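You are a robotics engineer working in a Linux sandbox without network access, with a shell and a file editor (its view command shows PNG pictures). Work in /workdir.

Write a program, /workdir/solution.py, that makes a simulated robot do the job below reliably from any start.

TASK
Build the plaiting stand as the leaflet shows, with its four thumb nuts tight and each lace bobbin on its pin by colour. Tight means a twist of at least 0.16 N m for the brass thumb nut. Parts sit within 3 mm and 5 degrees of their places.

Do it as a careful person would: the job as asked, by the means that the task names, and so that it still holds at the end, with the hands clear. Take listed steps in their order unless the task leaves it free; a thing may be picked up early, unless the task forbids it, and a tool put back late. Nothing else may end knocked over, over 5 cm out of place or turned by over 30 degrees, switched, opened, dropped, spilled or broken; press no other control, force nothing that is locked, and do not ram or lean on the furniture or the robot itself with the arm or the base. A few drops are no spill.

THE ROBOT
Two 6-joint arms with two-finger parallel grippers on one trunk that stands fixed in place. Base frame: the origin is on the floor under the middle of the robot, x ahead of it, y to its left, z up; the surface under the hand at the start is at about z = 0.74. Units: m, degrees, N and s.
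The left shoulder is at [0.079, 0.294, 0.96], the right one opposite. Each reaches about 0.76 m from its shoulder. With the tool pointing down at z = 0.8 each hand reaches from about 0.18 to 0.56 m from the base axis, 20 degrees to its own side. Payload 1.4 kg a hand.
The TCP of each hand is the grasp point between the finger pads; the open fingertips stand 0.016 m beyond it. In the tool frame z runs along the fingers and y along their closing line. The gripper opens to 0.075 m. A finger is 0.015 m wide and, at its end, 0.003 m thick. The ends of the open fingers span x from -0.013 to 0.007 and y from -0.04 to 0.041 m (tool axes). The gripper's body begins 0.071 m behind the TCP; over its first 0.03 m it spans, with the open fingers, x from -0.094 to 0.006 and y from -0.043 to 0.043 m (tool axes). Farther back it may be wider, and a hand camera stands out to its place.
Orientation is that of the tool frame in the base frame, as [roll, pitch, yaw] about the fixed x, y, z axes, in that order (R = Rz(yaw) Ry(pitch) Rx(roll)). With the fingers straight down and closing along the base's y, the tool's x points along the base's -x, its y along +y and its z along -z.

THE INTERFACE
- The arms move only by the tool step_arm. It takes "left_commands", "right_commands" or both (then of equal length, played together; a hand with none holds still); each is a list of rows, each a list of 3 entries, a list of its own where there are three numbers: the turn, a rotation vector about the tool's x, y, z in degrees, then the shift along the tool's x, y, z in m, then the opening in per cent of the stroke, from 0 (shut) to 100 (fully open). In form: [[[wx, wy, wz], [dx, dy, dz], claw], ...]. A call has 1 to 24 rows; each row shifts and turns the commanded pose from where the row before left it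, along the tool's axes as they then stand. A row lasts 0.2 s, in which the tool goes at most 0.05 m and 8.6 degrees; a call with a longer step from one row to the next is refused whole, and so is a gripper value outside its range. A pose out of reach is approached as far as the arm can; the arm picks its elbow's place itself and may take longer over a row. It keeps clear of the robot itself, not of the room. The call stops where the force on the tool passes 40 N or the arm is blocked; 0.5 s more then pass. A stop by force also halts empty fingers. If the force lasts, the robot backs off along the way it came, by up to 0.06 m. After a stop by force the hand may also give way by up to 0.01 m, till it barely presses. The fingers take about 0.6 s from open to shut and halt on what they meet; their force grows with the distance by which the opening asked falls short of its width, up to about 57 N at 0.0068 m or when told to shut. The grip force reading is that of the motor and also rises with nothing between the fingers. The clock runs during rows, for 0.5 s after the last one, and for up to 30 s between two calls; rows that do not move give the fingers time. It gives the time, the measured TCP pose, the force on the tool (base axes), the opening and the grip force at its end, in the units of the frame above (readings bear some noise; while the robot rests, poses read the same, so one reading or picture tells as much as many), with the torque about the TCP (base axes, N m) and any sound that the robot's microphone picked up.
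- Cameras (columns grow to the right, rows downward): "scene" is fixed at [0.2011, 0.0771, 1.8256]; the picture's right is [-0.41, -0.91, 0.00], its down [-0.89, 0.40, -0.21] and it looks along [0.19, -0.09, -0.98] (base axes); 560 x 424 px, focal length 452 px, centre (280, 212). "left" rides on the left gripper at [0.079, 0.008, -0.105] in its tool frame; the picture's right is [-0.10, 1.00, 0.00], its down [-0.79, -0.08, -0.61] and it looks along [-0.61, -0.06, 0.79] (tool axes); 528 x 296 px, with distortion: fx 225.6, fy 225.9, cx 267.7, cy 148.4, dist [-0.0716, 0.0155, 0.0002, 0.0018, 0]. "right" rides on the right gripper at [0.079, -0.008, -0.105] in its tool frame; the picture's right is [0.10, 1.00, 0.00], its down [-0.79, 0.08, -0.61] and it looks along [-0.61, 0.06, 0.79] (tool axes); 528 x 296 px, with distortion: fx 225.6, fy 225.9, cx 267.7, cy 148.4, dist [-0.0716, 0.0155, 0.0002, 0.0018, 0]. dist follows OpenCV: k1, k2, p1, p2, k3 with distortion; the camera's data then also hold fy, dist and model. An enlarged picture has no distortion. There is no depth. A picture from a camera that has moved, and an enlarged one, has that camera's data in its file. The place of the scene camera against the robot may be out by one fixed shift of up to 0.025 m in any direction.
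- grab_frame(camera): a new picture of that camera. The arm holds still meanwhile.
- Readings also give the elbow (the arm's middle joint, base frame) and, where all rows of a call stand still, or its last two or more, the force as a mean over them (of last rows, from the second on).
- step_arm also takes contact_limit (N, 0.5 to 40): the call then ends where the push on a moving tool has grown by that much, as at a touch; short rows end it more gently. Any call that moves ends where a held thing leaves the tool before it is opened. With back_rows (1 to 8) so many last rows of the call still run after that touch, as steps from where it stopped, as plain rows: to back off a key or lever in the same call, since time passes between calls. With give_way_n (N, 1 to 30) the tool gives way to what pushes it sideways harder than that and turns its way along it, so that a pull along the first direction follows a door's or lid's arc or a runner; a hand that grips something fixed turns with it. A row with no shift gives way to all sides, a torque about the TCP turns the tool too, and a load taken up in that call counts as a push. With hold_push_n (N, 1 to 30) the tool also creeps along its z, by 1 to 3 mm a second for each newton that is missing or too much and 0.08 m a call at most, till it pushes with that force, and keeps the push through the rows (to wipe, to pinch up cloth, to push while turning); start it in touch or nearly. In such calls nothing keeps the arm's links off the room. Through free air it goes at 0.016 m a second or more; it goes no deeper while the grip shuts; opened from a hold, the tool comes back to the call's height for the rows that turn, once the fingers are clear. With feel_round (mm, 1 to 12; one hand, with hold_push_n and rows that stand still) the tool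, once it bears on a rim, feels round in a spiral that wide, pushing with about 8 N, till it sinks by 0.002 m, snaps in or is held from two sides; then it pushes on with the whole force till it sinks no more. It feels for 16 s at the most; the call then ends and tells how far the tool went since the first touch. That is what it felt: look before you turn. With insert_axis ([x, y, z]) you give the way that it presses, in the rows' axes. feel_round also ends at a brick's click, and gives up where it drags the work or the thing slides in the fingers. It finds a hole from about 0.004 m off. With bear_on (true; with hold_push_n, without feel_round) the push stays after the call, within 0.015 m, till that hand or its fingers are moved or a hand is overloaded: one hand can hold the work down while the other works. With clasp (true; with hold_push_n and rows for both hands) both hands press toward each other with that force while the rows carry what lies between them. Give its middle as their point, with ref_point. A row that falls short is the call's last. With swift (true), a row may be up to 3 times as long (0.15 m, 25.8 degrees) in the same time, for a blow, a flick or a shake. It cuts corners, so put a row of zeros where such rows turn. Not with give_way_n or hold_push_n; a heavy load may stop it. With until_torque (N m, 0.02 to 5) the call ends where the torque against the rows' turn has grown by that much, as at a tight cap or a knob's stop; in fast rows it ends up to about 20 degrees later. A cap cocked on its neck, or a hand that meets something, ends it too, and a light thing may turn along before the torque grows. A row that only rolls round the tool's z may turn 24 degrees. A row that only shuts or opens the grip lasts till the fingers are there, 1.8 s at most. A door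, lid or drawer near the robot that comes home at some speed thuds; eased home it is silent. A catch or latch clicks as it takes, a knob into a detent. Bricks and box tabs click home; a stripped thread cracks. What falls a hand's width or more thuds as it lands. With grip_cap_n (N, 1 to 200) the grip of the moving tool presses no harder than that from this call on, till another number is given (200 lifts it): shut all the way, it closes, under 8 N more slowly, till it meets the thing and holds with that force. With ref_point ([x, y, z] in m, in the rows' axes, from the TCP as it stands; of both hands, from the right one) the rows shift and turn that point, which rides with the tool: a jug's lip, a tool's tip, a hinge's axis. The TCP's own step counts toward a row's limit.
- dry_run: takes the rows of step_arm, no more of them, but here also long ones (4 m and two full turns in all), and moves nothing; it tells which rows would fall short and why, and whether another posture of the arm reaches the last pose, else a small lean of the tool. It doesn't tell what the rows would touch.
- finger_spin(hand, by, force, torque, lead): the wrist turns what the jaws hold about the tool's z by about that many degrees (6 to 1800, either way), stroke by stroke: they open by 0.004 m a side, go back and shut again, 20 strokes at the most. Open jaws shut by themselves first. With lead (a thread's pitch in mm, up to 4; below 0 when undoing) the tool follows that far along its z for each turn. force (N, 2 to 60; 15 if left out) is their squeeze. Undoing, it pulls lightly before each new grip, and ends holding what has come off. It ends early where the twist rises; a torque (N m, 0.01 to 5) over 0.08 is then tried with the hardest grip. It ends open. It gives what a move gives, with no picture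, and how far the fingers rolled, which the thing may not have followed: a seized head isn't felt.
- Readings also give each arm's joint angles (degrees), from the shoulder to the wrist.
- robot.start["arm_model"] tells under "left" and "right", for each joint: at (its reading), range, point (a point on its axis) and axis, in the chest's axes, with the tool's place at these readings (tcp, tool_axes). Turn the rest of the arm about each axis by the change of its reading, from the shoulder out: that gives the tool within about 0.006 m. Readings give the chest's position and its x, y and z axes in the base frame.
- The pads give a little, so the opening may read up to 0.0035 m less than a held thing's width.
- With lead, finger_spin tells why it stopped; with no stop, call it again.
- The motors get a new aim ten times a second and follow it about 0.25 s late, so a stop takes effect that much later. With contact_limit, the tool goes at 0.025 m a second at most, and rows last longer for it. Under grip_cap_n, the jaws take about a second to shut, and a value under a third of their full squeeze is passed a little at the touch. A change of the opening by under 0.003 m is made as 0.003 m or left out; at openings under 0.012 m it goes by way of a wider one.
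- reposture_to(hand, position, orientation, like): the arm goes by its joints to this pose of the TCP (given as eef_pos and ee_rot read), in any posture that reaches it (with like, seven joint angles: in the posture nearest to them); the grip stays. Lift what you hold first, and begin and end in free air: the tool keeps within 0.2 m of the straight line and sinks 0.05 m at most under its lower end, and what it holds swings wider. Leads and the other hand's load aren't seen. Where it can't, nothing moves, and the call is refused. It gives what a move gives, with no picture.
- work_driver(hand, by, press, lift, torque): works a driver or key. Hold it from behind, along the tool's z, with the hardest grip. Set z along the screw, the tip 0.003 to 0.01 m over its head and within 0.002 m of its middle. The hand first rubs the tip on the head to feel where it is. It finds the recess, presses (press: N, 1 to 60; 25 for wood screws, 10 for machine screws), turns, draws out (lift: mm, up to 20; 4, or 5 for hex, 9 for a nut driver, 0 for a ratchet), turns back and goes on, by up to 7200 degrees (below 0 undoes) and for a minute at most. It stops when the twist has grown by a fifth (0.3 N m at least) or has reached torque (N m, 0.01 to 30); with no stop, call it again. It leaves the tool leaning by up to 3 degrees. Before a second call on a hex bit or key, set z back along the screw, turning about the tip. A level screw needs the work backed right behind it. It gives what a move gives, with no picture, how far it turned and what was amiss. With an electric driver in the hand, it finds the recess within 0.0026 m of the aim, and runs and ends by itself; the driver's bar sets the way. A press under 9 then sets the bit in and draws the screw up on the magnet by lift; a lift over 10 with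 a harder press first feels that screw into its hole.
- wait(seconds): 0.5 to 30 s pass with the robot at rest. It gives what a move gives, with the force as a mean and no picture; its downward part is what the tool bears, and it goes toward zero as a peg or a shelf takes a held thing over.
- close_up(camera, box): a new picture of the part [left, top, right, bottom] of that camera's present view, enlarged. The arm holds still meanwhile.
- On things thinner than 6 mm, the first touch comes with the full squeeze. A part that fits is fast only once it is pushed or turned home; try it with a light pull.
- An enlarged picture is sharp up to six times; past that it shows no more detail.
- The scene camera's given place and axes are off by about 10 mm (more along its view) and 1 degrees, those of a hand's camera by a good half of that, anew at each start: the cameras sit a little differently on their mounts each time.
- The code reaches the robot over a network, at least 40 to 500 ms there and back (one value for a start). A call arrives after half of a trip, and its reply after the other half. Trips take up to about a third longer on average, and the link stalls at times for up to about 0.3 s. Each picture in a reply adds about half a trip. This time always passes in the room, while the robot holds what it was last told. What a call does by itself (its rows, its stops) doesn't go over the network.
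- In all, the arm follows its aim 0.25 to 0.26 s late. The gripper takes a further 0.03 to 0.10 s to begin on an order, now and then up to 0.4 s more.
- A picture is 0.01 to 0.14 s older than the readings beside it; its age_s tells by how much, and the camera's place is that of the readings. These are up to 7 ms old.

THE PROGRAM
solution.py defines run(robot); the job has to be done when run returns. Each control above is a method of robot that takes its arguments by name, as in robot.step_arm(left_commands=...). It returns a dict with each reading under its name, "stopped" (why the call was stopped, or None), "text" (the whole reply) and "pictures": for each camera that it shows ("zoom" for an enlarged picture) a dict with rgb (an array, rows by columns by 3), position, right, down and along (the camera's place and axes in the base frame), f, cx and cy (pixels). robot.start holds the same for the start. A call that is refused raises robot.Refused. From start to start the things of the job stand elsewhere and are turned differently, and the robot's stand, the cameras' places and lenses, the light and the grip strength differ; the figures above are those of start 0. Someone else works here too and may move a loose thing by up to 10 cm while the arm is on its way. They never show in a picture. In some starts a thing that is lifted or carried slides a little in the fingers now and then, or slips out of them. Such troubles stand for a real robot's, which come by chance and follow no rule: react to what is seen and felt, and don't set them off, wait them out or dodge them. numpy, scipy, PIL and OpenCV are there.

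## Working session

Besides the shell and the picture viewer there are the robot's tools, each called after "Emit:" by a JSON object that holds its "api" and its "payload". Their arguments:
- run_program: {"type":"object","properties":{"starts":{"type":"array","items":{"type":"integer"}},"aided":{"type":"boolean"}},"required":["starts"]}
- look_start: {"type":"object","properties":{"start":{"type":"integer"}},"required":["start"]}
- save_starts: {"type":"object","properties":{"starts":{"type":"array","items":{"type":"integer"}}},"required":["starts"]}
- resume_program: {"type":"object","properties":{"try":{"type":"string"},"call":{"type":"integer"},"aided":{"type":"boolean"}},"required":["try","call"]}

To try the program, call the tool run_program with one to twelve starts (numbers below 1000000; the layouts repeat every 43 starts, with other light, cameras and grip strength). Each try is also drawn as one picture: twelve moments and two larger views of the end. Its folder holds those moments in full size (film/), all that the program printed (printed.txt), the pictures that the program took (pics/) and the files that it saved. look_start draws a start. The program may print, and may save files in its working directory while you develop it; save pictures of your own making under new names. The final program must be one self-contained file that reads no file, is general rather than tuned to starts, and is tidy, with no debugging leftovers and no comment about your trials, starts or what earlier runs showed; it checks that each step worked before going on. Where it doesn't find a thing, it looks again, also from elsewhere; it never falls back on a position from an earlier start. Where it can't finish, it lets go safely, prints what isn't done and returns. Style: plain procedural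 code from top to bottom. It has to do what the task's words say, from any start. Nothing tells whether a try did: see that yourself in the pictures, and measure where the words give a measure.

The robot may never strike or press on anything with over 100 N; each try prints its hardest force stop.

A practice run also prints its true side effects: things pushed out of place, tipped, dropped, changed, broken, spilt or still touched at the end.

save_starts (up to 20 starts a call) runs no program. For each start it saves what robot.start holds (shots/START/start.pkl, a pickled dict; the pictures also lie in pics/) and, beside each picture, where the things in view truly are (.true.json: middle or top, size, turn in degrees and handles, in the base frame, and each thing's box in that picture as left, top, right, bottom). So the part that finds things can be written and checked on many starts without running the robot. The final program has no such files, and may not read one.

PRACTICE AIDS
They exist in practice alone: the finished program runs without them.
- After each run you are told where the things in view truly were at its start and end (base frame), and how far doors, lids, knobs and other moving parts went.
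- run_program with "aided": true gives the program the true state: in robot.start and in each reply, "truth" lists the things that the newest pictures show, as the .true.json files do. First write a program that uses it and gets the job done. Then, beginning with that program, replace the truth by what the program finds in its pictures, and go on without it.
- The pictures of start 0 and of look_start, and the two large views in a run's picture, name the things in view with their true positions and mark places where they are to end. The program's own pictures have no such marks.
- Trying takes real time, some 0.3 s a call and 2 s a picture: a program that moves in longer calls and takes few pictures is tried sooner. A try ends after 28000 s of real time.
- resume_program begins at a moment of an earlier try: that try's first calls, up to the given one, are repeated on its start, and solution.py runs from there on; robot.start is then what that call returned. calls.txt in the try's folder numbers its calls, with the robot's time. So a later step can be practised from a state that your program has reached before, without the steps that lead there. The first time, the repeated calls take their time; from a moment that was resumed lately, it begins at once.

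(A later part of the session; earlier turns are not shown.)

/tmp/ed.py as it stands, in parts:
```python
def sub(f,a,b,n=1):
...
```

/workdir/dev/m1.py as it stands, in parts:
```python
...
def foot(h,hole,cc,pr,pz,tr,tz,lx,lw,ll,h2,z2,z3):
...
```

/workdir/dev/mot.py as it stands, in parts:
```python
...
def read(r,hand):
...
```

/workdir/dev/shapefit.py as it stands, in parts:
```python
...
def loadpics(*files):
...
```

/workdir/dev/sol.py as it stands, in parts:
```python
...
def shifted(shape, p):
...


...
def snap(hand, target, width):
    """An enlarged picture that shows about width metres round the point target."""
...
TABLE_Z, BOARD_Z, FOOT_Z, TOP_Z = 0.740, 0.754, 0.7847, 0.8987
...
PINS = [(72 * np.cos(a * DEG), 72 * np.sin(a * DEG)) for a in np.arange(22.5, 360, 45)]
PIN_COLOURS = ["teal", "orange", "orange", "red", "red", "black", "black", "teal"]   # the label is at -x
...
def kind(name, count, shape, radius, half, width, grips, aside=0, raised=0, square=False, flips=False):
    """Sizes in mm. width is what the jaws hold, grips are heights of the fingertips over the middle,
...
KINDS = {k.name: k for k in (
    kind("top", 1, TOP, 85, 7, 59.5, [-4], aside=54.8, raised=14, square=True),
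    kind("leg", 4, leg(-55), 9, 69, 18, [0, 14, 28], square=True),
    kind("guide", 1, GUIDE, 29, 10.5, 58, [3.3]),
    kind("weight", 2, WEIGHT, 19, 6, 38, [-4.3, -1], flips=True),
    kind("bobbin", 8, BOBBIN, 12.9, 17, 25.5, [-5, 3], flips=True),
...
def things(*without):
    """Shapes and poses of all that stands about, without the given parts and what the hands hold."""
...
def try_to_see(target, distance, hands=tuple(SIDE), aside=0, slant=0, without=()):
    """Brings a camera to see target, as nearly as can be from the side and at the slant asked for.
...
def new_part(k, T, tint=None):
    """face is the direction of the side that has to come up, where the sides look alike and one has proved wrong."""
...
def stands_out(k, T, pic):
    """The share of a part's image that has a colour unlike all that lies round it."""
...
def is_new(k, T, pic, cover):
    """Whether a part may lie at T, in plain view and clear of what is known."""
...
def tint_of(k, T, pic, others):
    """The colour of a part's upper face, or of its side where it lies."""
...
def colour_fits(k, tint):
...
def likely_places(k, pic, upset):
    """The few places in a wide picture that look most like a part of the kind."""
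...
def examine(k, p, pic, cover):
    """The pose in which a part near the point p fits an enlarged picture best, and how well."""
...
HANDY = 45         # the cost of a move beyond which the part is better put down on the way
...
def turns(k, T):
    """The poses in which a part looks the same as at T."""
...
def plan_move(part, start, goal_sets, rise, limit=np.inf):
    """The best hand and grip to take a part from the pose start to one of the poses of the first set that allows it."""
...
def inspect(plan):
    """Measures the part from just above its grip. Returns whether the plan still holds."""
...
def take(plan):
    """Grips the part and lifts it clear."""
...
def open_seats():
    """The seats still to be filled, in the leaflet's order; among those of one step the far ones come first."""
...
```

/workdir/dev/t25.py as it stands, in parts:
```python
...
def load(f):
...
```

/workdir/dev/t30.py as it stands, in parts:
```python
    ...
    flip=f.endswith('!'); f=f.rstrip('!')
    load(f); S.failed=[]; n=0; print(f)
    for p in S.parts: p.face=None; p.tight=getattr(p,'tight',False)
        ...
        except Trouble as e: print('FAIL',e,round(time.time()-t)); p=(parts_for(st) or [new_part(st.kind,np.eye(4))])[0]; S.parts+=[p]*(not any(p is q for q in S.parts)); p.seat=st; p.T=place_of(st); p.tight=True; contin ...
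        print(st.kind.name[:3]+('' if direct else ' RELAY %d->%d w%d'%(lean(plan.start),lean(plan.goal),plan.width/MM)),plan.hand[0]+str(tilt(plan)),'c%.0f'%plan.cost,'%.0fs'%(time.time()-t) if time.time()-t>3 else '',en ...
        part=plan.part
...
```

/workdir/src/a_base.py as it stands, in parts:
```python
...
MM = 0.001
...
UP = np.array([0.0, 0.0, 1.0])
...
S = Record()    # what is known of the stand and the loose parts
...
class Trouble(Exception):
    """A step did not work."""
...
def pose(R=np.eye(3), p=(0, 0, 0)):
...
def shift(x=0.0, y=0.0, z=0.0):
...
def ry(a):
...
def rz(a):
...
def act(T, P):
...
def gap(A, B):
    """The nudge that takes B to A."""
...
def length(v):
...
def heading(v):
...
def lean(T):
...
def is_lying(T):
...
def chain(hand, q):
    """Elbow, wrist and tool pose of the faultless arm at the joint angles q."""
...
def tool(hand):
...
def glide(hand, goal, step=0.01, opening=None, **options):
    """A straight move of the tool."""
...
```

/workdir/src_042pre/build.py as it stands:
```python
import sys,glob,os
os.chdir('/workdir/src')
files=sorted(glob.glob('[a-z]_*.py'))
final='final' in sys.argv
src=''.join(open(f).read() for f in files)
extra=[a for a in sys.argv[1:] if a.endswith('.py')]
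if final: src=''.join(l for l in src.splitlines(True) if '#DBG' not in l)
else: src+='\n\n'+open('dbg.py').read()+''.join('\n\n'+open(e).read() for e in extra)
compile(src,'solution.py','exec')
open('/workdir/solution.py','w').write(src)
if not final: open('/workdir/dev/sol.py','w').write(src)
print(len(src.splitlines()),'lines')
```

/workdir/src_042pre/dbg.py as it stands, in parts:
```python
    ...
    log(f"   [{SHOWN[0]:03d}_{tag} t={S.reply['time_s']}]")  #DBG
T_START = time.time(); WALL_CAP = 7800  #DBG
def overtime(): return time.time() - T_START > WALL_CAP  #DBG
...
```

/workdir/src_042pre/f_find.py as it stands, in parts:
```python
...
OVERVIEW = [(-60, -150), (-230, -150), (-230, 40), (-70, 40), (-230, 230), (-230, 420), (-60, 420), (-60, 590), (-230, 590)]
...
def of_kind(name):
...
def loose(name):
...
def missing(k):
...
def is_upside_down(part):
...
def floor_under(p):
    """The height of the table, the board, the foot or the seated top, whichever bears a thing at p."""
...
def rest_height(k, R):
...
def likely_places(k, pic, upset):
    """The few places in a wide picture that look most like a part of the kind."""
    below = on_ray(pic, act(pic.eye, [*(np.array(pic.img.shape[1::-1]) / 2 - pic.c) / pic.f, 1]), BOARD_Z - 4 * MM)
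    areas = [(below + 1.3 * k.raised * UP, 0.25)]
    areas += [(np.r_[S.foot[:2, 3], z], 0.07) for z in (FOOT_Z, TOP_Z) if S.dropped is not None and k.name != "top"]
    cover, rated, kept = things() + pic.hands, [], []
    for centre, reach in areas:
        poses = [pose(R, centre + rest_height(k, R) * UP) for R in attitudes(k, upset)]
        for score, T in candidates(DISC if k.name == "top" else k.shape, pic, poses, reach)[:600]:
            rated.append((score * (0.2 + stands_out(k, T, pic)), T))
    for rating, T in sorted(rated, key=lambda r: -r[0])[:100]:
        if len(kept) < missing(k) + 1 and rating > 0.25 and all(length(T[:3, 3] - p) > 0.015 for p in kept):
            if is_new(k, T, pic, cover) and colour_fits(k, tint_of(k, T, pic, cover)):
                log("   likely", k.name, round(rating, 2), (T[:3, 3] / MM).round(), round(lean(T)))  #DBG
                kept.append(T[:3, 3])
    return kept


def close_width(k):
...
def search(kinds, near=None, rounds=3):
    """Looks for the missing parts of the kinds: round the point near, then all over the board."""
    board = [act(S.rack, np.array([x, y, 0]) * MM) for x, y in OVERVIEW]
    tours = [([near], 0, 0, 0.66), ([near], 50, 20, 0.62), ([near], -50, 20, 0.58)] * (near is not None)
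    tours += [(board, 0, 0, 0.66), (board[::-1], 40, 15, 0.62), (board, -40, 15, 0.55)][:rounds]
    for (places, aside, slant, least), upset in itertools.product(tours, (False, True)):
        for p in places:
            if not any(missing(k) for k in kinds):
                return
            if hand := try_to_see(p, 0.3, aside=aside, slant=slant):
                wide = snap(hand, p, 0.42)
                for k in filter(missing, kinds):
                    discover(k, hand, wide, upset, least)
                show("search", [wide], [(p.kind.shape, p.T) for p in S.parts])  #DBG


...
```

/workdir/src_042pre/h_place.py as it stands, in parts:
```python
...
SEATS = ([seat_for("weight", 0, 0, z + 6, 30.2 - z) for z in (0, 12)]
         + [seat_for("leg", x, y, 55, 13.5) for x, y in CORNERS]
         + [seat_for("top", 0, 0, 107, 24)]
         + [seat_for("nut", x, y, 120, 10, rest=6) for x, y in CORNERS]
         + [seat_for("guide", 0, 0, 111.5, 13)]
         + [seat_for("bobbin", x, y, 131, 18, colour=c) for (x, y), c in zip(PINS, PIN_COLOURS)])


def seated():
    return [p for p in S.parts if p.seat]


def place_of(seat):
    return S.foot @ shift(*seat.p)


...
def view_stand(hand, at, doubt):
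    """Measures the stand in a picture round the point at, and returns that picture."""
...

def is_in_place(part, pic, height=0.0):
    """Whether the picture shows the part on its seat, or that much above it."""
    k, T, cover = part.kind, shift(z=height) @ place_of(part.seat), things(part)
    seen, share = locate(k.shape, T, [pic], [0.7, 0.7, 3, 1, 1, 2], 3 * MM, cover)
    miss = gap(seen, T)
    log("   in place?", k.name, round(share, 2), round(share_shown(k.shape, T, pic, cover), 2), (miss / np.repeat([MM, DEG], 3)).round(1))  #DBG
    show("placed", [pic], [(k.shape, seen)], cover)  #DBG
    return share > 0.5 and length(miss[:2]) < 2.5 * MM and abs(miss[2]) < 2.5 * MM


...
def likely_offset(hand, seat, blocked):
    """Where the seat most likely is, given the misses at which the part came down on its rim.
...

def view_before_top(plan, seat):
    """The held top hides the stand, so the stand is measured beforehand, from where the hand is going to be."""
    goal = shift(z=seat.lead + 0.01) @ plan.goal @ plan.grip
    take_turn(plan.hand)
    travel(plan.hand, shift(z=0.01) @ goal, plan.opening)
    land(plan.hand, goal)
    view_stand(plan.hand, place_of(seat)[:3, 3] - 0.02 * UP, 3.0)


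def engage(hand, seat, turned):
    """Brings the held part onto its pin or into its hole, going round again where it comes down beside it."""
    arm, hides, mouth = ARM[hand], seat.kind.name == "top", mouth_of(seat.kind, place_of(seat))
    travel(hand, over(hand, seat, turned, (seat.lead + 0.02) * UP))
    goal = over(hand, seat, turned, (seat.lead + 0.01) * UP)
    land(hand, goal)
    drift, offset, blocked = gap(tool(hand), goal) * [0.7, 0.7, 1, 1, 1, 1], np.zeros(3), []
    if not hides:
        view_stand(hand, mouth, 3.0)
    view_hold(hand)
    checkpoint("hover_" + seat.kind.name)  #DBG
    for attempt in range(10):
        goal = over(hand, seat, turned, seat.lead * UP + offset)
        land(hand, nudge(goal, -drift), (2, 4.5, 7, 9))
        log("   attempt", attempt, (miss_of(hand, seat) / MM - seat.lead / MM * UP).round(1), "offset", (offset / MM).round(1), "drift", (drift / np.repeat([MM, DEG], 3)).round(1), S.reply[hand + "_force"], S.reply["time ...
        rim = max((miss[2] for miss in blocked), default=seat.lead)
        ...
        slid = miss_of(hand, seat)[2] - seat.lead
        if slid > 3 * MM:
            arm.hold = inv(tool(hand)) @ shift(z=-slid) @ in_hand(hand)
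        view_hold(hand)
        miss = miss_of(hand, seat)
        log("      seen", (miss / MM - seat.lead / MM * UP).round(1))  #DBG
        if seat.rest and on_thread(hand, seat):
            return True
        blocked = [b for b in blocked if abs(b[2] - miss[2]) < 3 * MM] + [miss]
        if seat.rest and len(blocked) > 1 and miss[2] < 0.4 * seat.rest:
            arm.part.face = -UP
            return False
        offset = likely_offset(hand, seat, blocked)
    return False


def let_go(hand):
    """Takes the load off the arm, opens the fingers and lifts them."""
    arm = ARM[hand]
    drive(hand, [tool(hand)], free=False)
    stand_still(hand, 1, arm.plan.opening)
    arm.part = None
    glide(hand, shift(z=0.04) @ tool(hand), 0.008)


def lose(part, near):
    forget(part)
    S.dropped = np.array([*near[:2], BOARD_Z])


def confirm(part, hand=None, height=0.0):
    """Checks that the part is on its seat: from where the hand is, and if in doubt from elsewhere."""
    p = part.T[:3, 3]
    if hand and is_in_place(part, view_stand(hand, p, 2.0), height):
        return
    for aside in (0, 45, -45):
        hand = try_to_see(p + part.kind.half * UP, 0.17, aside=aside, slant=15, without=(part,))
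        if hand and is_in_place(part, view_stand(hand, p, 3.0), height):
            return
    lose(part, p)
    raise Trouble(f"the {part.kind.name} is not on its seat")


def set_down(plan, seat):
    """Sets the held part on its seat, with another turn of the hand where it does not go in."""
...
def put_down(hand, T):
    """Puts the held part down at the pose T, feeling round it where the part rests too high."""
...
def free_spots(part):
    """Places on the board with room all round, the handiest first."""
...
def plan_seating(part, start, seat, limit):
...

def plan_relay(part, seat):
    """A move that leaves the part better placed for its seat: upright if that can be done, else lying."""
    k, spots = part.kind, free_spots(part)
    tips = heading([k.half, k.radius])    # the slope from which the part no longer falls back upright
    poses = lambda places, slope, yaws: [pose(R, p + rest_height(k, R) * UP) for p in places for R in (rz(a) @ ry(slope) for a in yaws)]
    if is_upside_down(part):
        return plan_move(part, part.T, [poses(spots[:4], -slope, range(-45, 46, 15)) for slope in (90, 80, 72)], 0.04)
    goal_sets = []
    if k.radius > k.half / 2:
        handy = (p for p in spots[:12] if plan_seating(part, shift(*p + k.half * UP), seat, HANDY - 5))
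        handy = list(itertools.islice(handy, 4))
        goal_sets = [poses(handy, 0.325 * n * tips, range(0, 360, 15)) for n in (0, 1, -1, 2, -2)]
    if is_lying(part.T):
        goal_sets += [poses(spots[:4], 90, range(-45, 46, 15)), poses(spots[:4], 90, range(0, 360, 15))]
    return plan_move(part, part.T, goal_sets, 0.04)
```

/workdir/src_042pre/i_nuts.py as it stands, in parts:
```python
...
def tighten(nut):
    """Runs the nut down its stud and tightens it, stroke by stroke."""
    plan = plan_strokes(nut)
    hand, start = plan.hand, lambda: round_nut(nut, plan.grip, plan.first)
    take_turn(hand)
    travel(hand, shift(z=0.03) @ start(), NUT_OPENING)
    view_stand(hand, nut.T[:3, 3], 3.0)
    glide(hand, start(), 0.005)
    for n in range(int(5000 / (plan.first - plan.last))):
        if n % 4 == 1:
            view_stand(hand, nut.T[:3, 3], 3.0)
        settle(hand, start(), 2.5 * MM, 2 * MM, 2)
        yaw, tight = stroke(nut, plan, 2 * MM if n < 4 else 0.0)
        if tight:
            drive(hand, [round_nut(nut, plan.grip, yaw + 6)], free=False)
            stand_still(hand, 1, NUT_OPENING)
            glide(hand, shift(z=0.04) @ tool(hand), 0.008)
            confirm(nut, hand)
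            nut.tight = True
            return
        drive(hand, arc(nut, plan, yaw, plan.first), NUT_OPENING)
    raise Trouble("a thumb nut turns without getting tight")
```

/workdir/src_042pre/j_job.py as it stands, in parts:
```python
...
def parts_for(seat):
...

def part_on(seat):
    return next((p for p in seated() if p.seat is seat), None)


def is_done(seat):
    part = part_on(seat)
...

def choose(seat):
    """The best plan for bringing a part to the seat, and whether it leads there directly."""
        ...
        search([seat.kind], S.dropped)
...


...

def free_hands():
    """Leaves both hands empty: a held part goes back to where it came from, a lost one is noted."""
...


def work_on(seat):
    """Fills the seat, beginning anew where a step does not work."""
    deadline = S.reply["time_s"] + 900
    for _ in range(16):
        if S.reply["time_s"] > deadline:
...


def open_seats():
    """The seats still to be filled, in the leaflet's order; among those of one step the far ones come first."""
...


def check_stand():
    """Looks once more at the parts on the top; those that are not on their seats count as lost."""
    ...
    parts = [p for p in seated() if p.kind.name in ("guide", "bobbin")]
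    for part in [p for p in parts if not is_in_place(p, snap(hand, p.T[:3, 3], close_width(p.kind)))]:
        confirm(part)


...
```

```bash
cd /workdir/src; cat > /tmp/e2.py <<'E'
import sys; sys.path.insert(0,'/tmp')
from ed import sub
# --- nuts that do not catch
sub('h_place.py','''    drift, offset, blocked = gap(tool(hand), goal) * [0.7, 0.7, 1, 1, 1, 1], np.zeros(3), []
''','''    drift, offset, blocked, slid_through = gap(tool(hand), goal) * [0.7, 0.7, 1, 1, 1, 1], np.zeros(3), [], False
''')
sub('h_place.py','''        blocked = [b for b in blocked if abs(b[2] - miss[2]) < 3 * MM] + [miss]
        if seat.rest and len(blocked) > 1 and miss[2] < 0.4 * seat.rest:
            arm.part.face = -UP
            return False
        offset = likely_offset(hand, seat, blocked)
''','''        if not is_past_thread(seat, miss[2]):
            blocked = [b for b in blocked if abs(b[2] - miss[2]) < 3 * MM] + [miss]
            offset = likely_offset(hand, seat, blocked)
        elif slid_through:
            arm.part.face = -UP
            return False
        else:
            slid_through = True
''')
sub('h_place.py','''def view_before_top(''','''def is_past_thread(seat, height):
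    """Whether a nut this high over its seat has slid down the stud, as it does when it is the wrong way up."""
    return seat.rest > 0 and height < 0.45 * seat.rest


def view_before_top(''')
sub('h_place.py','''def is_in_place(part, pic, height=0.0):
    """Whether the picture shows the part on its seat, or that much above it."""
    k, T, cover''','''def height_seen(part, pic, height=0.0):
    """How high over its seat the picture shows a part that should be at that height; infinite if it is not there."""
    k, T, cover''')
sub('h_place.py','''    return share > 0.5 and length(miss[:2]) < 2.5 * MM and abs(miss[2]) < 2.5 * MM
''','''    return height + miss[2] if share > 0.5 and length(miss[:2]) < 2.5 * MM else np.inf
''')
sub('h_place.py','''    S.dropped = np.array([*near[:2], BOARD_Z])
''','''    S.dropped = np.array([*near[:2], floor_under(near)])


def reject(nut):
    nut.seat, nut.face = None, -UP
    raise Trouble("a thumb nut does not catch the thread")
''')
sub('h_place.py','''    p = part.T[:3, 3]
    if hand and is_in_place(part, view_stand(hand, p, 2.0), height):
        return
    for aside in (0, 45, -45):
        hand = try_to_see(p + part.kind.half * UP, 0.17, aside=aside, slant=15, without=(part,))
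        if hand and is_in_place(part, view_stand(hand, p, 3.0), height):
            return
    lose(part, p)
''','''    p, heights = part.T[:3, 3], []
    others = (try_to_see(p + part.kind.half * UP, 0.17, aside=aside, slant=15, without=(part,)) for aside in (0, 45, -45))
    for eye in filter(None, itertools.chain([hand], others)):
        heights.append(height_seen(part, view_stand(eye, p, 3.0 if heights or not hand else 2.0), height))
        if abs(heights[-1] - height) < 2.5 * MM:
            return
    if height and min(heights) < height:
        reject(part)
    lose(part, p)
''')
sub('j_job.py','''    for part in [p for p in parts if not is_in_place(p, snap(hand, p.T[:3, 3], close_width(p.kind)))]:''',
'''    for part in [p for p in parts if abs(height_seen(p, snap(hand, p.T[:3, 3], close_width(p.kind)))) > 2.5 * MM]:''')
sub('i_nuts.py','''    raise Trouble("a thumb nut turns without getting tight")''','''    glide(hand, shift(z=0.04) @ tool(hand), 0.008)
    reject(nut)''')
# --- relays
old=open('h_place.py').read(); old=old[old.index('def plan_relay'):]
sub('h_place.py',old,'''def relay_goals(part):
    """Sets of poses that leave the part better placed for its seat, the best first: upright, else lying."""
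    k, spots = part.kind, free_spots(part)
    seat = next(s for s in SEATS if s.kind is k and part_on(s) is None)
    tips = heading([k.half, k.radius])    # the slope from which the part no longer falls back upright
    poses = lambda places, slope, yaws: [pose(R, p + rest_height(k, R) * UP) for p in places for R in (rz(a) @ ry(slope) for a in yaws)]
    goal_sets = []
    if is_upside_down(part):
        goal_sets += [poses(spots[:4], -slope, range(-45, 46, 15)) for slope in (90, 80, 72)]
    if k.radius > k.half / 2:
        handy = (p for p in spots[:12] if plan_seating(part, shift(*p + k.half * UP), seat, HANDY - 5))
        handy = list(itertools.islice(handy, 4))
        goal_sets += [poses(handy, 0.325 * n * tips, range(0, 360, 15)) for n in (0, 1, -1, 2, -2)]
    if is_lying(part.T):
        goal_sets += [poses(spots[:4], 90, range(-45, 46, 15)), poses(spots[:4], 90, range(0, 360, 15))]
    return goal_sets


def plan_relay(part):
    return plan_move(part, part.T, relay_goals(part), 0.04)


def with_stand_built(planner, part):
    """What a planner makes of the part once the legs and the top are in its way."""
    S.keep_off.append((TOWER, S.foot))
    result = planner(part)
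    S.keep_off.pop()
    return result


def grip_cost(part):
    plan = plan_move(part, part.T, [turns(part.kind, part.T)], 0.045)
    return plan.cost / 2 if plan else 2 * HANDY


def plan_clearing():
    """A move for a part that the stand would shut in, to be made while that is still low."""
    for part in loose("nut") + loose("guide") + loose("bobbin"):
        if length(part.T[:2, 3] - S.foot[:2, 3]) < 0.23 and with_stand_built(grip_cost, part) > grip_cost(part) + 15:
            if plan := plan_move(part, part.T, with_stand_built(relay_goals, part), 0.04):
                return plan
    return None
''')
sub('h_place.py','''def seated():
    return [p for p in S.parts if p.seat]
''','''def seated():
    return [p for p in S.parts if p.seat]


def part_on(seat):
    return next((p for p in seated() if p.seat is seat), None)
''')
sub('j_job.py','''def part_on(seat):
    return next((p for p in seated() if p.seat is seat), None)


''','')
sub('h_place.py','''for (x, y), c in zip(PINS, PIN_COLOURS)])
''','''for (x, y), c in zip(PINS, PIN_COLOURS)])
TOWER = sum((shifted(s.kind.shape, s.p) for s in SEATS if s.kind.square), [])
''')
old=open('j_job.py').read(); old=old[old.index('def choose'):old.index('def free_hands')]
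sub('j_job.py',old,'''def best_move(parts, seat):
    """The best plan for bringing one of the parts to the seat, and whether it leads there directly."""
    best = None
    for part in parts:
        if (lean(part.T) < 35 or seat.kind.name == "leg") and not is_upside_down(part):
            best = plan_seating(part, part.T, seat, best.cost if best else np.inf) or best
    if best is None or best.cost > HANDY:
        for plan in filter(None, map(plan_relay, parts)):
            if best is None or plan.cost < best.cost - 10:
                return plan, False
    return best and (best, True)


def choose(seat):
    """The next move toward filling the seat; a part that lies on the stand comes first, and so does one in the way."""
    if S.dropped is not None or not parts_for(seat):
        search([k for k in KINDS.values() if missing(k)], S.dropped)
        S.dropped = None
    parts = parts_for(seat)
    if not parts:
        raise Trouble(f"a {seat.kind.name} is not to be found")
    if seat.kind.name == "leg" and len(parts) == 4 and (plan := plan_clearing()):
        return plan, False
    strays = [p for p in parts if floor_under(p.T[:3, 3]) > BOARD_Z]
    if move := best_move(strays, seat) or best_move(parts, seat):
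        return move
    part = parts[0]
    for other in [p for p in S.parts if p.seat is None and not p.kind.square and 0 < length(p.T[:3, 3] - part.T[:3, 3]) < 0.07]:
        if plan := plan_relay(other):
            return plan, False
    if not part.kind.square:
        lose(part, part.T[:3, 3])
    raise Trouble(f"no way is open to take a {seat.kind.name}")


def fetch(seat):
    """One move of a part: onto the seat, or to a better place on the board."""
    plan, direct = choose(seat)
    if direct and seat.kind.name == "top":
        view_before_top(plan, seat)
    if inspect(plan) and (not direct or any(p is plan.part for p in parts_for(seat))):
        take(plan)
        if direct:
            set_down(plan, seat)
        else:
            put_down(plan.hand, plan.goal)


''')
sub('j_job.py','deadline = S.reply["time_s"] + 900\n    for _ in range(16):','deadline = S.reply["time_s"] + 1400\n    for _ in range(20):')
# --- searching on the stand
sub('f_find.py','''    areas += [(np.r_[S.foot[:2, 3], z], 0.07) for z in (FOOT_Z, TOP_Z) if S.dropped is not None and k.name != "top"]
''','''    if not k.square and (S.dropped is not None or any(p.seat for p in S.parts)):
        areas += [(np.r_[S.foot[:2, 3], z], 0.07) for z in {FOOT_Z, floor_under(S.foot[:3, 3] + UP)}]
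''')
sub('f_find.py','''    board = [act(S.rack, np.array([x, y, 0]) * MM) for x, y in OVERVIEW]
''','''    board = [act(S.rack, np.array([x, y, 0]) * MM) for x, y in OVERVIEW]
    if any(top.seat for top in of_kind("top")):
        board += [np.r_[S.foot[:2, 3], TOP_Z]] + [np.r_[S.foot[:2, 3] + [0.11, y], BOARD_Z] for y in (0.09, -0.09)]
''')
E
python3 /tmp/e2.py; python3 build.py; python3 ../dev/lint.py
```

```text
2091 lines
unused ['run']
```

```bash
cd /workdir/dev; cat shapefit.py | head -30; ls /workdir/runs/*/ck/*survey* | awk -F/ '{print $4"/ck/"$6}' | tr '\n' ' '
```

```text
import sys,pickle; sys.path.insert(0,'/workdir/dev')
from sol import *
def loadpics(*files):
    out=[]
    for f in files:
        for p in pickle.load(open(f,'rb'))['pics']:
            r=Record(**p); r.img=r.img.astype(np.float32); r.fields={}; out.append(r)
    return out
def shapefit(fn,par,fixed,pics,T,reaches=(8,6,4,3,3,2,2,2),reach0=0.012,pd=(2,2,2,0.25,0.25,0.25),sym=True):
    """per picture pose; shared params"""
    par=dict(par); names=[k for k in par if k not in fixed]
    Ts=[locate(fn(**par),T,[p],[10,10,10,.5,.5,.01 if sym else 5],reach0)[0] for p in pics]
    for reach in reaches:
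        n=len(names); N=n+6*len(pics); H=np.zeros((N,N)); b=np.zeros(N); ssq=[]
        mean=nudge(T,np.mean([gap(t,T) for t in Ts],0))
        for i,(pic,t) in enumerate(zip(pics,Ts)):
            eye=act(inv(t),pic.eye[:3,3]); step=3*length(eye)/pic.f
            sh=fn(**par); P,D,W=outline(sh,eye,step); X=act(t,P); uv=pixels(pic,X)
            ok=inside(pic,uv)&~hidden(sh,eye,P,-0.15*MM)&unhidden(pic,X,pic.hands)
            tt=pixels(pic,X+1e-4*D@t[:3,:3].T)-uv; nn=np.column_stack([-tt[:,1],tt[:,0]]); nn/=np.linalg.norm(nn,axis=1)[:,None]+1e-9
            J=np.zeros((len(P),N))
            for j,k in enumerate(names):
                P2=outline(fn(**{**par,k:par[k]+1e-5}),eye,step)[0]
                if len(P2)==len(P): J[:,j]=((pixels(pic,act(t,P2))-uv)*nn).sum(1)/1e-5
            for j in range(6):
                d=np.zeros(6); d[j]=1e-6; J[:,n+6*i+j]=((pixels(pic,act(nudge(t,d),P))-uv)*nn).sum(1)/1e-6*(MM if j<3 else DEG)
            off,clear=find_edges(pic,uv[ok],nn[ok],reach); J=J[ok]
            w=W[ok]*clear/(1+(off/max(reach/2,1))**2)**2/max(reach/2,1)**2
            H+=J.T@(J*w[:,None]); b+=J.T@(w*off); ssq.append(round(float((W[ok]*clear*np.exp(-.5*off**2)).sum()/W[ok].sum()),2))
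            s=slice(n+6*i,n+6*i+6); tr=np.array(pd,float)**-2; H[s,s]+=np.diag(tr)
010_start11/ck/61_survey.pkl 010_start19/ck/61_survey.pkl 010_start3/ck/61_survey.pkl 010_start4/ck/61_survey.pkl 010_start7/ck/61_survey.pkl 011_start17/ck/69_survey.pkl 011_start7/ck/66_survey.pkl 018_start17/ck/73_survey.pkl 018_start7/ck/68_survey.pkl 020_start17/ck/60_survey.pkl 035_start11/ck/83_survey.pkl 035_start19/ck/103_survey.pkl 035_start2/ck/83_survey.pkl 035_start6/ck/85_survey.pkl 036_start0/ck/84_survey.pkl 036_start11/ck/83_survey.pkl 036_start13/ck/91_survey.pkl 036_start19/ck/83_survey.pkl 036_start2/ck/88_survey.pkl 036_start4/ck/124_survey.pkl 036_start6/ck/86_survey.pkl 036_start7/ck/85_survey.pkl 037_start0/ck/86_survey.pkl 037_start11/ck/86_survey.pkl 037_start13/ck/87_survey.pkl 037_start19/ck/80_survey.pkl 037_start2/ck/82_survey.pkl 037_start3/ck/84_survey.pkl 037_start4/ck/120_survey.pkl 037_start52/ck/85_survey.pkl 037_start57/ck/168_survey.pkl 037_start6/ck/101_survey.pkl 041_start10/ck/86_survey.pkl 041_start11/ck/85_survey.pkl 041_start12/ck/86_survey.pkl 041_start15/ck/78_survey.pkl 041_start16/ck/83_survey.pkl 041_start17/ck/86_survey.pkl 041_start19/ck/83_survey.pkl 041_start3/ck/82_survey.pkl 041_start44/ck/86_survey.pkl 041_start48/ck/92_survey.pkl 041_start7/ck/80_survey.pkl 041_start8/ck/183_survey.pkl 
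```

```bash
cd /workdir/dev; cat > t37.py <<'E'
from t25 import *
sol.show=lambda *a,**k:None
load('041_start44/ck/387_'); k=KINDS['nut']; S.dropped=np.r_[S.foot[:2,3],TOP_Z]
for n in (123,125,127,129):
    pic=loadpics(glob.glob(f'/workdir/runs/041_start44/dbg/{n}_*.pkl')[0])[0]; close=loadpics(glob.glob(f'/workdir/runs/041_start44/dbg/{n+1}_*.pkl')[0])[0]
    for upset in (False,True):
        print(n,upset)
        for p in likely_places(k,pic,upset):
            T,share=examine(k,p,close,things()); tint=tint_of(k,T,close,things())
            print('    ->',round(share,2),round(stands_out(k,T,close),2),(T[:3,3]/MM).round(),round(lean(T)),is_new(k,T,close,things()),colour_fits(k,tint))
E
OMP_NUM_THREADS=1 python3 t37.py > /tmp/t37.txt 2>&1 &
sed -i 's/    load(f); S.failed=\[\]; n=0; print(f)/    load(f); S.failed=[]; S.dropped=None; n=0; print(f)/; s/print(st.kind.name\[:3\]+/print(plan.part.kind.name[:3]+/; s/^        print(plan.part/        print(plan.part/' t30.py
OMP_NUM_THREADS=1 timeout 550 python3 t30.py 041_start3/ck/82_ 041_start8/ck/183_ 041_start44/ck/86_ 041_start7/ck/80_; cat /tmp/t37.txt
```

```text
041_start3/ck/82_
wei l-20 c24 12s| wei r-25 c28 8s| gui RELAY 0->0 w58 r-25 c19 30s| leg r10 c8 36s| leg l40 c24 8s| leg r10 c7 | leg r15 c18 | top l10 c3 | nut l10 c3 3s| nut l10 c5 | nut l10 c7 | nut l0 c5 | gui l10 c18 6s| bob l15 c5 | bob r35 c11 | bob r15 c3 | bob l10 c5 5s| bob r10 c2 | bob r30 c13 | bob l10 c3 | bob RELAY 88->0 w25 r50 c23 27s| bob l0 c10 13s| 
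041_start8/ck/183_
wei l10 c2 | wei l10 c1 | leg r45 c24 19s| leg l45 c28 5s| leg r30 c19 | leg r50 c30 3s| top l15 c6 | nut l25 c7 | nut l20 c6 | nut l15 c24 3s| FAIL a nut is not to be found 0
gui l20 c18 | bob l35 c13 12s| bob r40 c14 10s| bob l45 c30 4s| bob r55 c20 12s| bob l25 c9 | bob l25 c6 | bob l45 c18 3s| bob r40 c12 | 
041_start44/ck/86_
wei l10 c2 | wei l10 c1 | leg r45 c25 27s| leg l45 c25 5s| leg r35 c21 | leg r50 c31 | top l15 c6 | nut l25 c6 5s| nut l20 c4 4s| nut l15 c3 | nut l10 c9 | gui l15 c14 | bob l30 c10 6s| bob l35 c11 7s| bob r55 c37 | bob r55 c22 10s| bob l25 c7 | bob l20 c5 | bob l25 c9 | bob l35 c12 | 
041_start7/ck/80_
wei l25 c7 3s| wei l25 c6 | leg r35 c19 26s| leg r50 c25 3s| leg r30 c19 | leg r35 c21 | top l30 c12 | nut r40 c11 6s| nut l35 c10 3s| nut l30 c7 | nut l25 c6 | gui l35 c21 5s| bob r50 c16 10s| bob l45 c15 5s| bob r35 c13 5s| bob l50 c17 7s| bob r35 c20 8s| bob r25 c7 | bob r45 c15 | bob r30 c11 | 
123 False
   likely nut 0.46 [517. 155. 905.] 0
    -> 0.78 0.99 [523. 153. 909.] 90 True True
123 True
   likely nut 0.77 [523. 153. 909.] 90
   likely nut 0.65 [679. 339. 762.] 45
    -> 0.78 0.99 [523. 153. 909.] 90 True True
    -> 0.39 0.4 [691. 343. 746.] 0 False False
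125 False
   likely nut 0.44 [518. 155. 905.] 0
    -> 0.78 0.89 [523. 153. 909.] 89 True True
125 True
   likely nut 0.82 [523. 153. 909.] 90
    -> 0.78 0.89 [523. 153. 909.] 89 True True
127 False
   likely nut 0.37 [522. 150. 905.] 0
   likely nut 0.36 [576. 391. 756.] 0
    -> 0.82 0.92 [522. 154. 909.] 90 True True
    -> 0.46 0.83 [576. 393. 760.] 0 True True
127 True
   likely nut 0.99 [502. 386. 762.] 45
   likely nut 0.97 [517. 383. 762.] 45
    -> 0.34 0.85 [497. 392. 760.] 0 False True
    -> 0.39 0.72 [511. 393. 760.] 0 True True
129 False
   likely nut 0.39 [525. 150. 905.] 0
   likely nut 0.26 [535.  96. 905.] 0
    -> 0.75 0.9 [524. 155. 909.] 89 True True
    -> 0.49 0.72 [540.  79. 905.] 0 False False
129 True
   likely nut 0.66 [523. 156. 909.] 90
   likely nut 0.54 [536.  89. 910.] 45
    -> 0.75 0.9 [524. 155. 909.] 89 True True
    -> 0.63 0.88 [538.  87. 908.] 22 False True
```

```bash
cd /workdir/dev; cat > t38.py <<'E'
from t31 import *
sol.show=lambda *a,**k:None
load('041_start44/ck/387_'); k=KINDS['nut']; S.dropped=None; S.failed=[]
close=loadpics(glob.glob(f'/workdir/runs/041_start44/dbg/124_*.pkl')[0])[0]
T,share=examine(k,np.array([.523,.153,.909]),close,things()); S.parts.append(new_part(k,T)); print(T)
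sol.log=print; t=time.time()
plan,direct=choose(open_seats()[0]); print(direct,plan.part.T[:3,3],plan.goal[:3,3],time.time()-t)
E
OMP_NUM_THREADS=1 python3 t38.py > /tmp/t38.txt 2>&1 &
OMP_NUM_THREADS=1 timeout 550 python3 t30.py '041_start8/ck/591_!' ; wait; cat /tmp/t38.txt
```

```text
041_start8/ck/591_
nut RELAY 0->90 w21 l-40 c35 4s| nut RELAY 90->39 w21 r80 c30 11s| nut l15 c2 | FAIL a nut is not to be found 0
gui l20 c18 | bob l35 c13 11s| bob l50 c30 5s| bob r40 c14 10s| bob l25 c9 | bob r50 c17 12s| bob l45 c18 3s| bob l25 c6 | bob r40 c12 | 
[[-0.006 -0.282 -0.959  0.523]
 [ 0.002 -0.959  0.282  0.153]
 [-1.     0.     0.006  0.909]
 [ 0.     0.     0.     1.   ]]
plan nut left tilt 20 cost 4.4 yaws -45 -15 lean 0 0 width 0.021
plan nut left tilt 20 cost 4.1 yaws -45 -15 lean 0 0 width 0.021
plan nut left tilt 20 cost 3.9 yaws -45 -15 lean 0 0 width 0.021
plan nut left tilt 20 cost 4.0 yaws -60 -15 lean 0 0 width 0.021
plan nut left tilt 110 cost 33.9 yaws 164 -45 lean 90 90 width 0.021
False [0.523 0.153 0.909] [ 0.399 -0.065  0.764] 8.123458862304688
```

```bash
cd /workdir/shots; python3 - <<'E'
import json,glob,collections
c=collections.Counter()
for f in glob.glob('*/pics/*.true.json'):
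    d=json.load(open(f)); d=d if isinstance(d,list) else d.get('things',d)
    for t in d: c[t.get('name')]+=1
print(c); print(json.dumps(d[:2])[:600])
E
cd /workdir/runs; grep -h "gone\|seek stand" 03[5-9]*/log.txt 041*/log.txt | cut -c1-150 | head -30; grep -H "^inspect" 03[6-9]*/log.txt 041*/log.txt | awk '{s=$3+0; if (s<0.55) print}' | cut -c1-150
```

```text
Counter({'stand leg': 240, 'brass counterweight': 120, 'red lace bobbin': 120, 'black lace bobbin': 120, 'teal lace bobbin': 120, 'plaiting stand foot': 60, 'round stand top': 60, 'white lace guide': 60, 'orange lace bobbin': 60})
[{"name": "plaiting stand foot", "centre": [0.503, 0.115, 0.784], "size": [0.15, 0.15, 0.061], "yaw": -90.0, "tilt": 0, "foot_top_z": [0.754, 0.815], "box": [153, 130, 251, 204]}, {"name": "brass counterweight", "centre": [0.373, -0.049, 0.76], "size": [0.038, 0.038, 0.012], "yaw": -76.0, "tilt": 0, "foot_top_z": [0.754, 0.766], "box": [85, 92, 112, 117]}]
   seek stand 0.37 [118.5 -46.5  -2.   -0.1   0.1 -44. ]
   seek stand 0.34 [119.5 -44.9  -1.2  -0.1   0.   42.8]
   seek stand 0.35 [118.1 -45.8  -1.1   0.    0.  -44.1]
   seek stand 0.38 [119.1 -44.8  -1.6  -0.1  -0.   43.4]
   seek stand 0.36 [120.5 -45.5  -1.2  -0.1   0.   42.6]
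   seek stand 0.35 [118.3 -45.9  -1.4  -0.   -0.   43.4]
   seek stand 0.36 [119.5 -45.7  -1.3   0.    0.  -45.4]
   seek stand 0.35 [119.9 -45.6  -1.   -0.1   0.   43.3]
   seek stand 0.36 [119.3 -46.2  -1.4  -0.1  -0.   44.3]
   seek stand 0.37 [121.2 -46.1  -1.4  -0.   -0.   43.4]
   seek stand 0.36 [119.3 -45.2  -1.7  -0.1  -0.   43.3]
   seek stand 0.36 [126.  -40.4  -1.4  -0.    0.  -44. ]
   seek stand 0.69 [  78.5 -118.4   -1.5   -0.    -0.   -28.9]
   seek stand 0.5 [  44.7 -109.6   -0.9   -0.    -0.    15.4]
   seek stand 0.96 [30.3 55.3  0.2 -0.   0.   3.4]
   gone: bobbin [ 0.3232 -0.2833  0.7709] 0.09680602538738706
   gone: nut [0.3312 0.148  0.76  ] 0.19381901473961058
036_start11/log.txt:inspect top 0.3 [-4.6 -7.8 -0.  -0.   0.  -0.7]
036_start11/log.txt:inspect top 0.48 [ 2.7  2.4 -0.8  0.9  2.5 -0.3]
036_start11/log.txt:inspect top 0.31 [-6.9 -5.1 -2.1 -0.  -0.  -1.1]
036_start11/log.txt:inspect nut 0.39 [ 0.4  0.1 -0.2  0.  -0.  -0. ]
036_start11/log.txt:inspect nut 0.28 [ 3.2 -0.5 -4.5  0.   0.   0. ]
036_start11/log.txt:inspect nut 0.33 [ 0.8  0.2 -4.7 -0.   0.  -0. ]
036_start19/log.txt:inspect top 0.27 [ -3.4 -11.2  -0.1   0.    0.1   1. ]
036_start4/log.txt:inspect top 0.31 [-1.5 -9.5  0.  -0.   0.  -0.3]
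036_start6/log.txt:inspect top 0.27 [-11.6  -5.2  -0.   -0.    0.    0.9]
036_start7/log.txt:inspect top 0.35 [ -1.4 -11.8   0.   -0.    0.    0.1]
037_start13/log.txt:inspect guide 0.09 [-7.  -9.7 -0.  -0.  -0.   0. ]
037_start4/log.txt:inspect nut 0.44 [ 0.3 -2.3 -0.1  0.2 -1.8  1.7]
041_start10/log.txt:inspect weight 0.13 [-8.3 -8.9  0.2  0.  -0.  -0. ]
041_start17/log.txt:inspect guide 0.12 [13.3  3.2  0.   0.  -0.  -0. ]
041_start7/log.txt:inspect nut 0.1 [ -1.5 -19.9  -0.1   0.    0.   -0. ]
```

```bash
cd /workdir/src; cat > /tmp/e3.py <<'E'
import sys; sys.path.insert(0,'/tmp')
from ed import sub
s=open('h_place.py').read(); old=s[s.index('def plan_relay'):]
sub('h_place.py',old,'''def plan_relay(part, seat):
    return plan_move(part, part.T, relay_goals(part, seat), 0.04)
''')
sub('h_place.py','def relay_goals(part):','def relay_goals(part, seat):')
sub('h_place.py','''    seat = next(s for s in SEATS if s.kind is k and part_on(s) is None)
''','')
s=open('j_job.py').read(); old=s[s.index('def open_seats'):s.index('def check_stand')]
sub('j_job.py',old,'')
sub('j_job.py','def best_move(',old+'''def next_seat(part):
    return next(s for s in open_seats() if any(p is part for p in parts_for(s)))


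def with_tower(planner, *given):
    """What a planner finds once the legs and the top are in its way."""
    S.keep_off.append((TOWER, S.foot))
    result = planner(*given)
    S.keep_off.pop()
    return result


def grip_cost(part):
    plan = plan_move(part, part.T, [turns(part.kind, part.T)], 0.045)
    return plan.cost / 2 if plan else 2 * HANDY


def plan_clearing():
    """A move for a part that the stand would shut in, to be made while that is still low."""
    for part in loose("nut") + loose("guide") + loose("bobbin"):
        if length(part.T[:2, 3] - S.foot[:2, 3]) < 0.23 and (later := with_tower(grip_cost, part)) > 25:
            if grip_cost(part) < later - 15:
                if plan := plan_move(part, part.T, with_tower(relay_goals, part, next_seat(part)), 0.04):
                    return plan
    return None


def best_move(''')
sub('j_job.py','filter(None, map(plan_relay, parts))','filter(None, (plan_relay(part, seat) for part in parts))')
sub('j_job.py','plan := plan_relay(other):','plan := plan_relay(other, next_seat(other)):')
E
python3 /tmp/e3.py; sed -i 's/WALL_CAP = 7800/WALL_CAP = 8700/' dbg.py; python3 build.py; python3 ../dev/lint.py; cd ../dev; (OMP_NUM_THREADS=1 timeout 550 python3 t30.py 041_start3/ck/82_ 041_start10/ck/86_ 041_start11/ck/85_ 041_start12/ck/86_ 037_start13/ck/87_ 037_start0/ck/86_ > /tmp/a.txt 2>&1 &  OMP_NUM_THREADS=1 timeout 550 python3 t30.py 041_start15/ck/78_ 041_start16/ck/83_ 041_start17/ck/86_ 041_start19/ck/83_ 037_start4/ck/120_ 037_start2/ck/82_ > /tmp/b.txt 2>&1; wait); cat /tmp/a.txt /tmp/b.txt
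```

```text
2095 lines
unused ['run']
041_start3/ck/82_
wei l-20 c24 15s| wei r-25 c28 7s| gui RELAY 0->0 w58 r-25 c19 31s| leg r10 c8 29s| leg l40 c24 10s| leg r10 c7 | leg r15 c18 | top l10 c3 | nut l10 c3 3s| nut l10 c5 | nut l10 c7 | nut l0 c5 | gui l10 c18 7s| bob l15 c5 | bob r35 c11 | bob r15 c3 | bob l10 c5 5s| bob r10 c2 | bob r30 c13 | bob l10 c3 | bob RELAY 88->0 w25 r50 c23 31s| bob l0 c10 12s| 
041_start10/ck/86_
wei r-20 c18 11s| wei l-30 c23 3s| leg l25 c18 16s| leg l35 c23 5s| leg r10 c11 | leg r35 c24 | top l10 c4 | nut l10 c0 | nut l10 c3 | nut l10 c3 | nut l0 c7 | gui l-15 c34 | bob l15 c3 | bob r25 c7 5s| bob l45 c19 | bob l0 c12 8s| bob l10 c1 | bob l10 c2 | bob l15 c3 | bob l20 c6 | 
041_start11/ck/85_
wei r0 c5 | wei l-15 c15 | leg r10 c7 18s| leg r10 c7 | leg r10 c8 | leg r10 c8 | top l10 c5 | nut r15 c2 | nut r10 c3 | nut l10 c0 | nut l15 c5 | gui RELAY 0->0 w58 l-15 c33 22s| gui r25 c19 3s| bob l25 c10 4s| bob RELAY 88->0 w25 r55 c28 24s| bob r20 c5 | bob r20 c6 | bob r10 c1 | bob r15 c3 | bob r10 c1 | bob r-5 c13 5s| bob r10 c1 | 
041_start12/ck/86_
wei l15 c4 | wei l15 c3 | leg r35 c19 11s| leg r50 c29 | leg r20 c15 | leg r40 c26 | top l20 c6 | nut r35 c9 | nut l25 c7 | nut l20 c5 | nut l15 c3 | gui l25 c17 | bob l40 c13 | bob r50 c19 | bob r30 c11 | bob r50 c15 9s| bob r20 c8 | bob r45 c19 | bob r25 c7 | bob r30 c12 | 
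037_start13/ck/87_
wei l-20 c17 6s| wei r-20 c17 3s| leg r10 c7 28s| leg r20 c14 3s| leg r10 c8 | leg r10 c9 | top l10 c5 | nut l20 c5 9s| nut l10 c5 9s| nut l10 c3 8s| nut l0 c14 7s| gui RELAY 0->0 w58 l-15 c15 23s| gui l10 c28 4s| bob r25 c6 | bob l20 c6 | bob r15 c3 | bob r30 c9 | bob r-30 c31 11s| bob r10 c2 | bob r25 c7 | bob r15 c3 | 
037_start0/ck/86_
wei l10 c3 | wei l10 c2 | leg l30 c19 24s| leg l35 c23 3s| leg r35 c22 | leg l45 c29 | top l10 c4 | nut l15 c3 | nut l10 c1 | nut l10 c4 | nut l5 c6 | gui l0 c26 5s| bob l20 c5 | bob l35 c11 | bob r40 c14 8s| bob l10 c3 | bob r45 c18 10s| bob l20 c5 | bob l10 c2 | bob l30 c10 | 
041_start15/ck/78_
wei l10 c2 | wei l15 c3 | leg r30 c16 28s| leg r45 c23 5s| leg r30 c17 | leg r35 c21 | top l10 c4 | nut l20 c4 | nut l10 c1 | nut l10 c1 | nut l10 c1 | gui l10 c18 9s| bob l35 c12 4s| bob l25 c10 7s| bob l40 c12 | bob r25 c11 | bob l25 c7 | bob r20 c5 | bob r40 c14 | bob r35 c21 12s| 
041_start16/ck/83_
wei l25 c7 | wei r25 c8 | leg r35 c18 21s| leg r45 c25 4s| leg r30 c18 | leg r35 c22 | top l30 c12 | nut r35 c10 5s| nut l35 c9 | nut r25 c6 | nut l25 c6 | gui l35 c24 | bob r45 c14 9s| bob r50 c23 3s| bob r35 c11 5s| bob r50 c16 4s| bob r55 c22 10s| bob r20 c7 | bob r40 c13 | bob r30 c9 | 
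041_start17/ck/86_
wei l10 c2 | wei l10 c1 | leg r25 c16 22s| leg r40 c25 5s| leg r15 c12 | leg r25 c21 | top l10 c4 | nut l20 c4 | nut l15 c2 | nut l10 c2 | nut l5 c4 | gui l10 c19 5s| bob l25 c10 4s| bob r25 c7 | bob r45 c14 | bob r40 c24 9s| bob l25 c8 | bob r15 c4 | bob l35 c11 | bob r25 c7 | 
041_start19/ck/83_
wei l10 c6 | wei l10 c4 | leg r25 c16 19s| leg r40 c24 4s| leg r15 c12 | leg r25 c20 | top l10 c4 | nut l20 c4 3s| nut l15 c5 | nut l10 c5 | nut l10 c3 | gui l15 c18 | bob l30 c9 3s| bob r25 c7 4s| bob RELAY 89->0 w25 r50 c24 17s| bob l25 c7 | bob r35 c20 10s| bob l30 c10 | bob r20 c5 | bob l30 c10 | bob r25 c7 | 
037_start4/ck/120_
wei l10 c3 | wei l10 c2 | leg r35 c21 14s| leg r50 c30 4s| leg r25 c17 | leg r40 c26 | top l10 c5 | nut l25 c5 3s| nut l20 c5 | nut r25 c8 | nut RELAY 90->90 w12 l90 c49 9s| nut RELAY 90->0 w21 l55 c28 10s| nut l10 c1 | gui l20 c17 3s| bob l35 c13 | bob l30 c10 | bob l45 c15 | bob r25 c7 | bob l25 c7 | bob r25 c7 | bob r45 c15 | bob l25 c15 6s| 
037_start2/ck/82_
wei l10 c3 | wei RELAY 46->23 w38 r-65 c39 5s| wei l10 c1 | leg l25 c18 18s| leg l35 c20 3s| leg r30 c20 | leg l45 c27 | top l10 c4 | nut l10 c2 | nut l10 c0 | nut l10 c1 | nut l5 c7 | gui l10 c15 | bob l20 c5 | bob l40 c14 | bob l30 c11 7s| bob l10 c3 | bob r50 c17 10s| bob l15 c5 | bob l10 c2 | bob l35 c11 | 
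```

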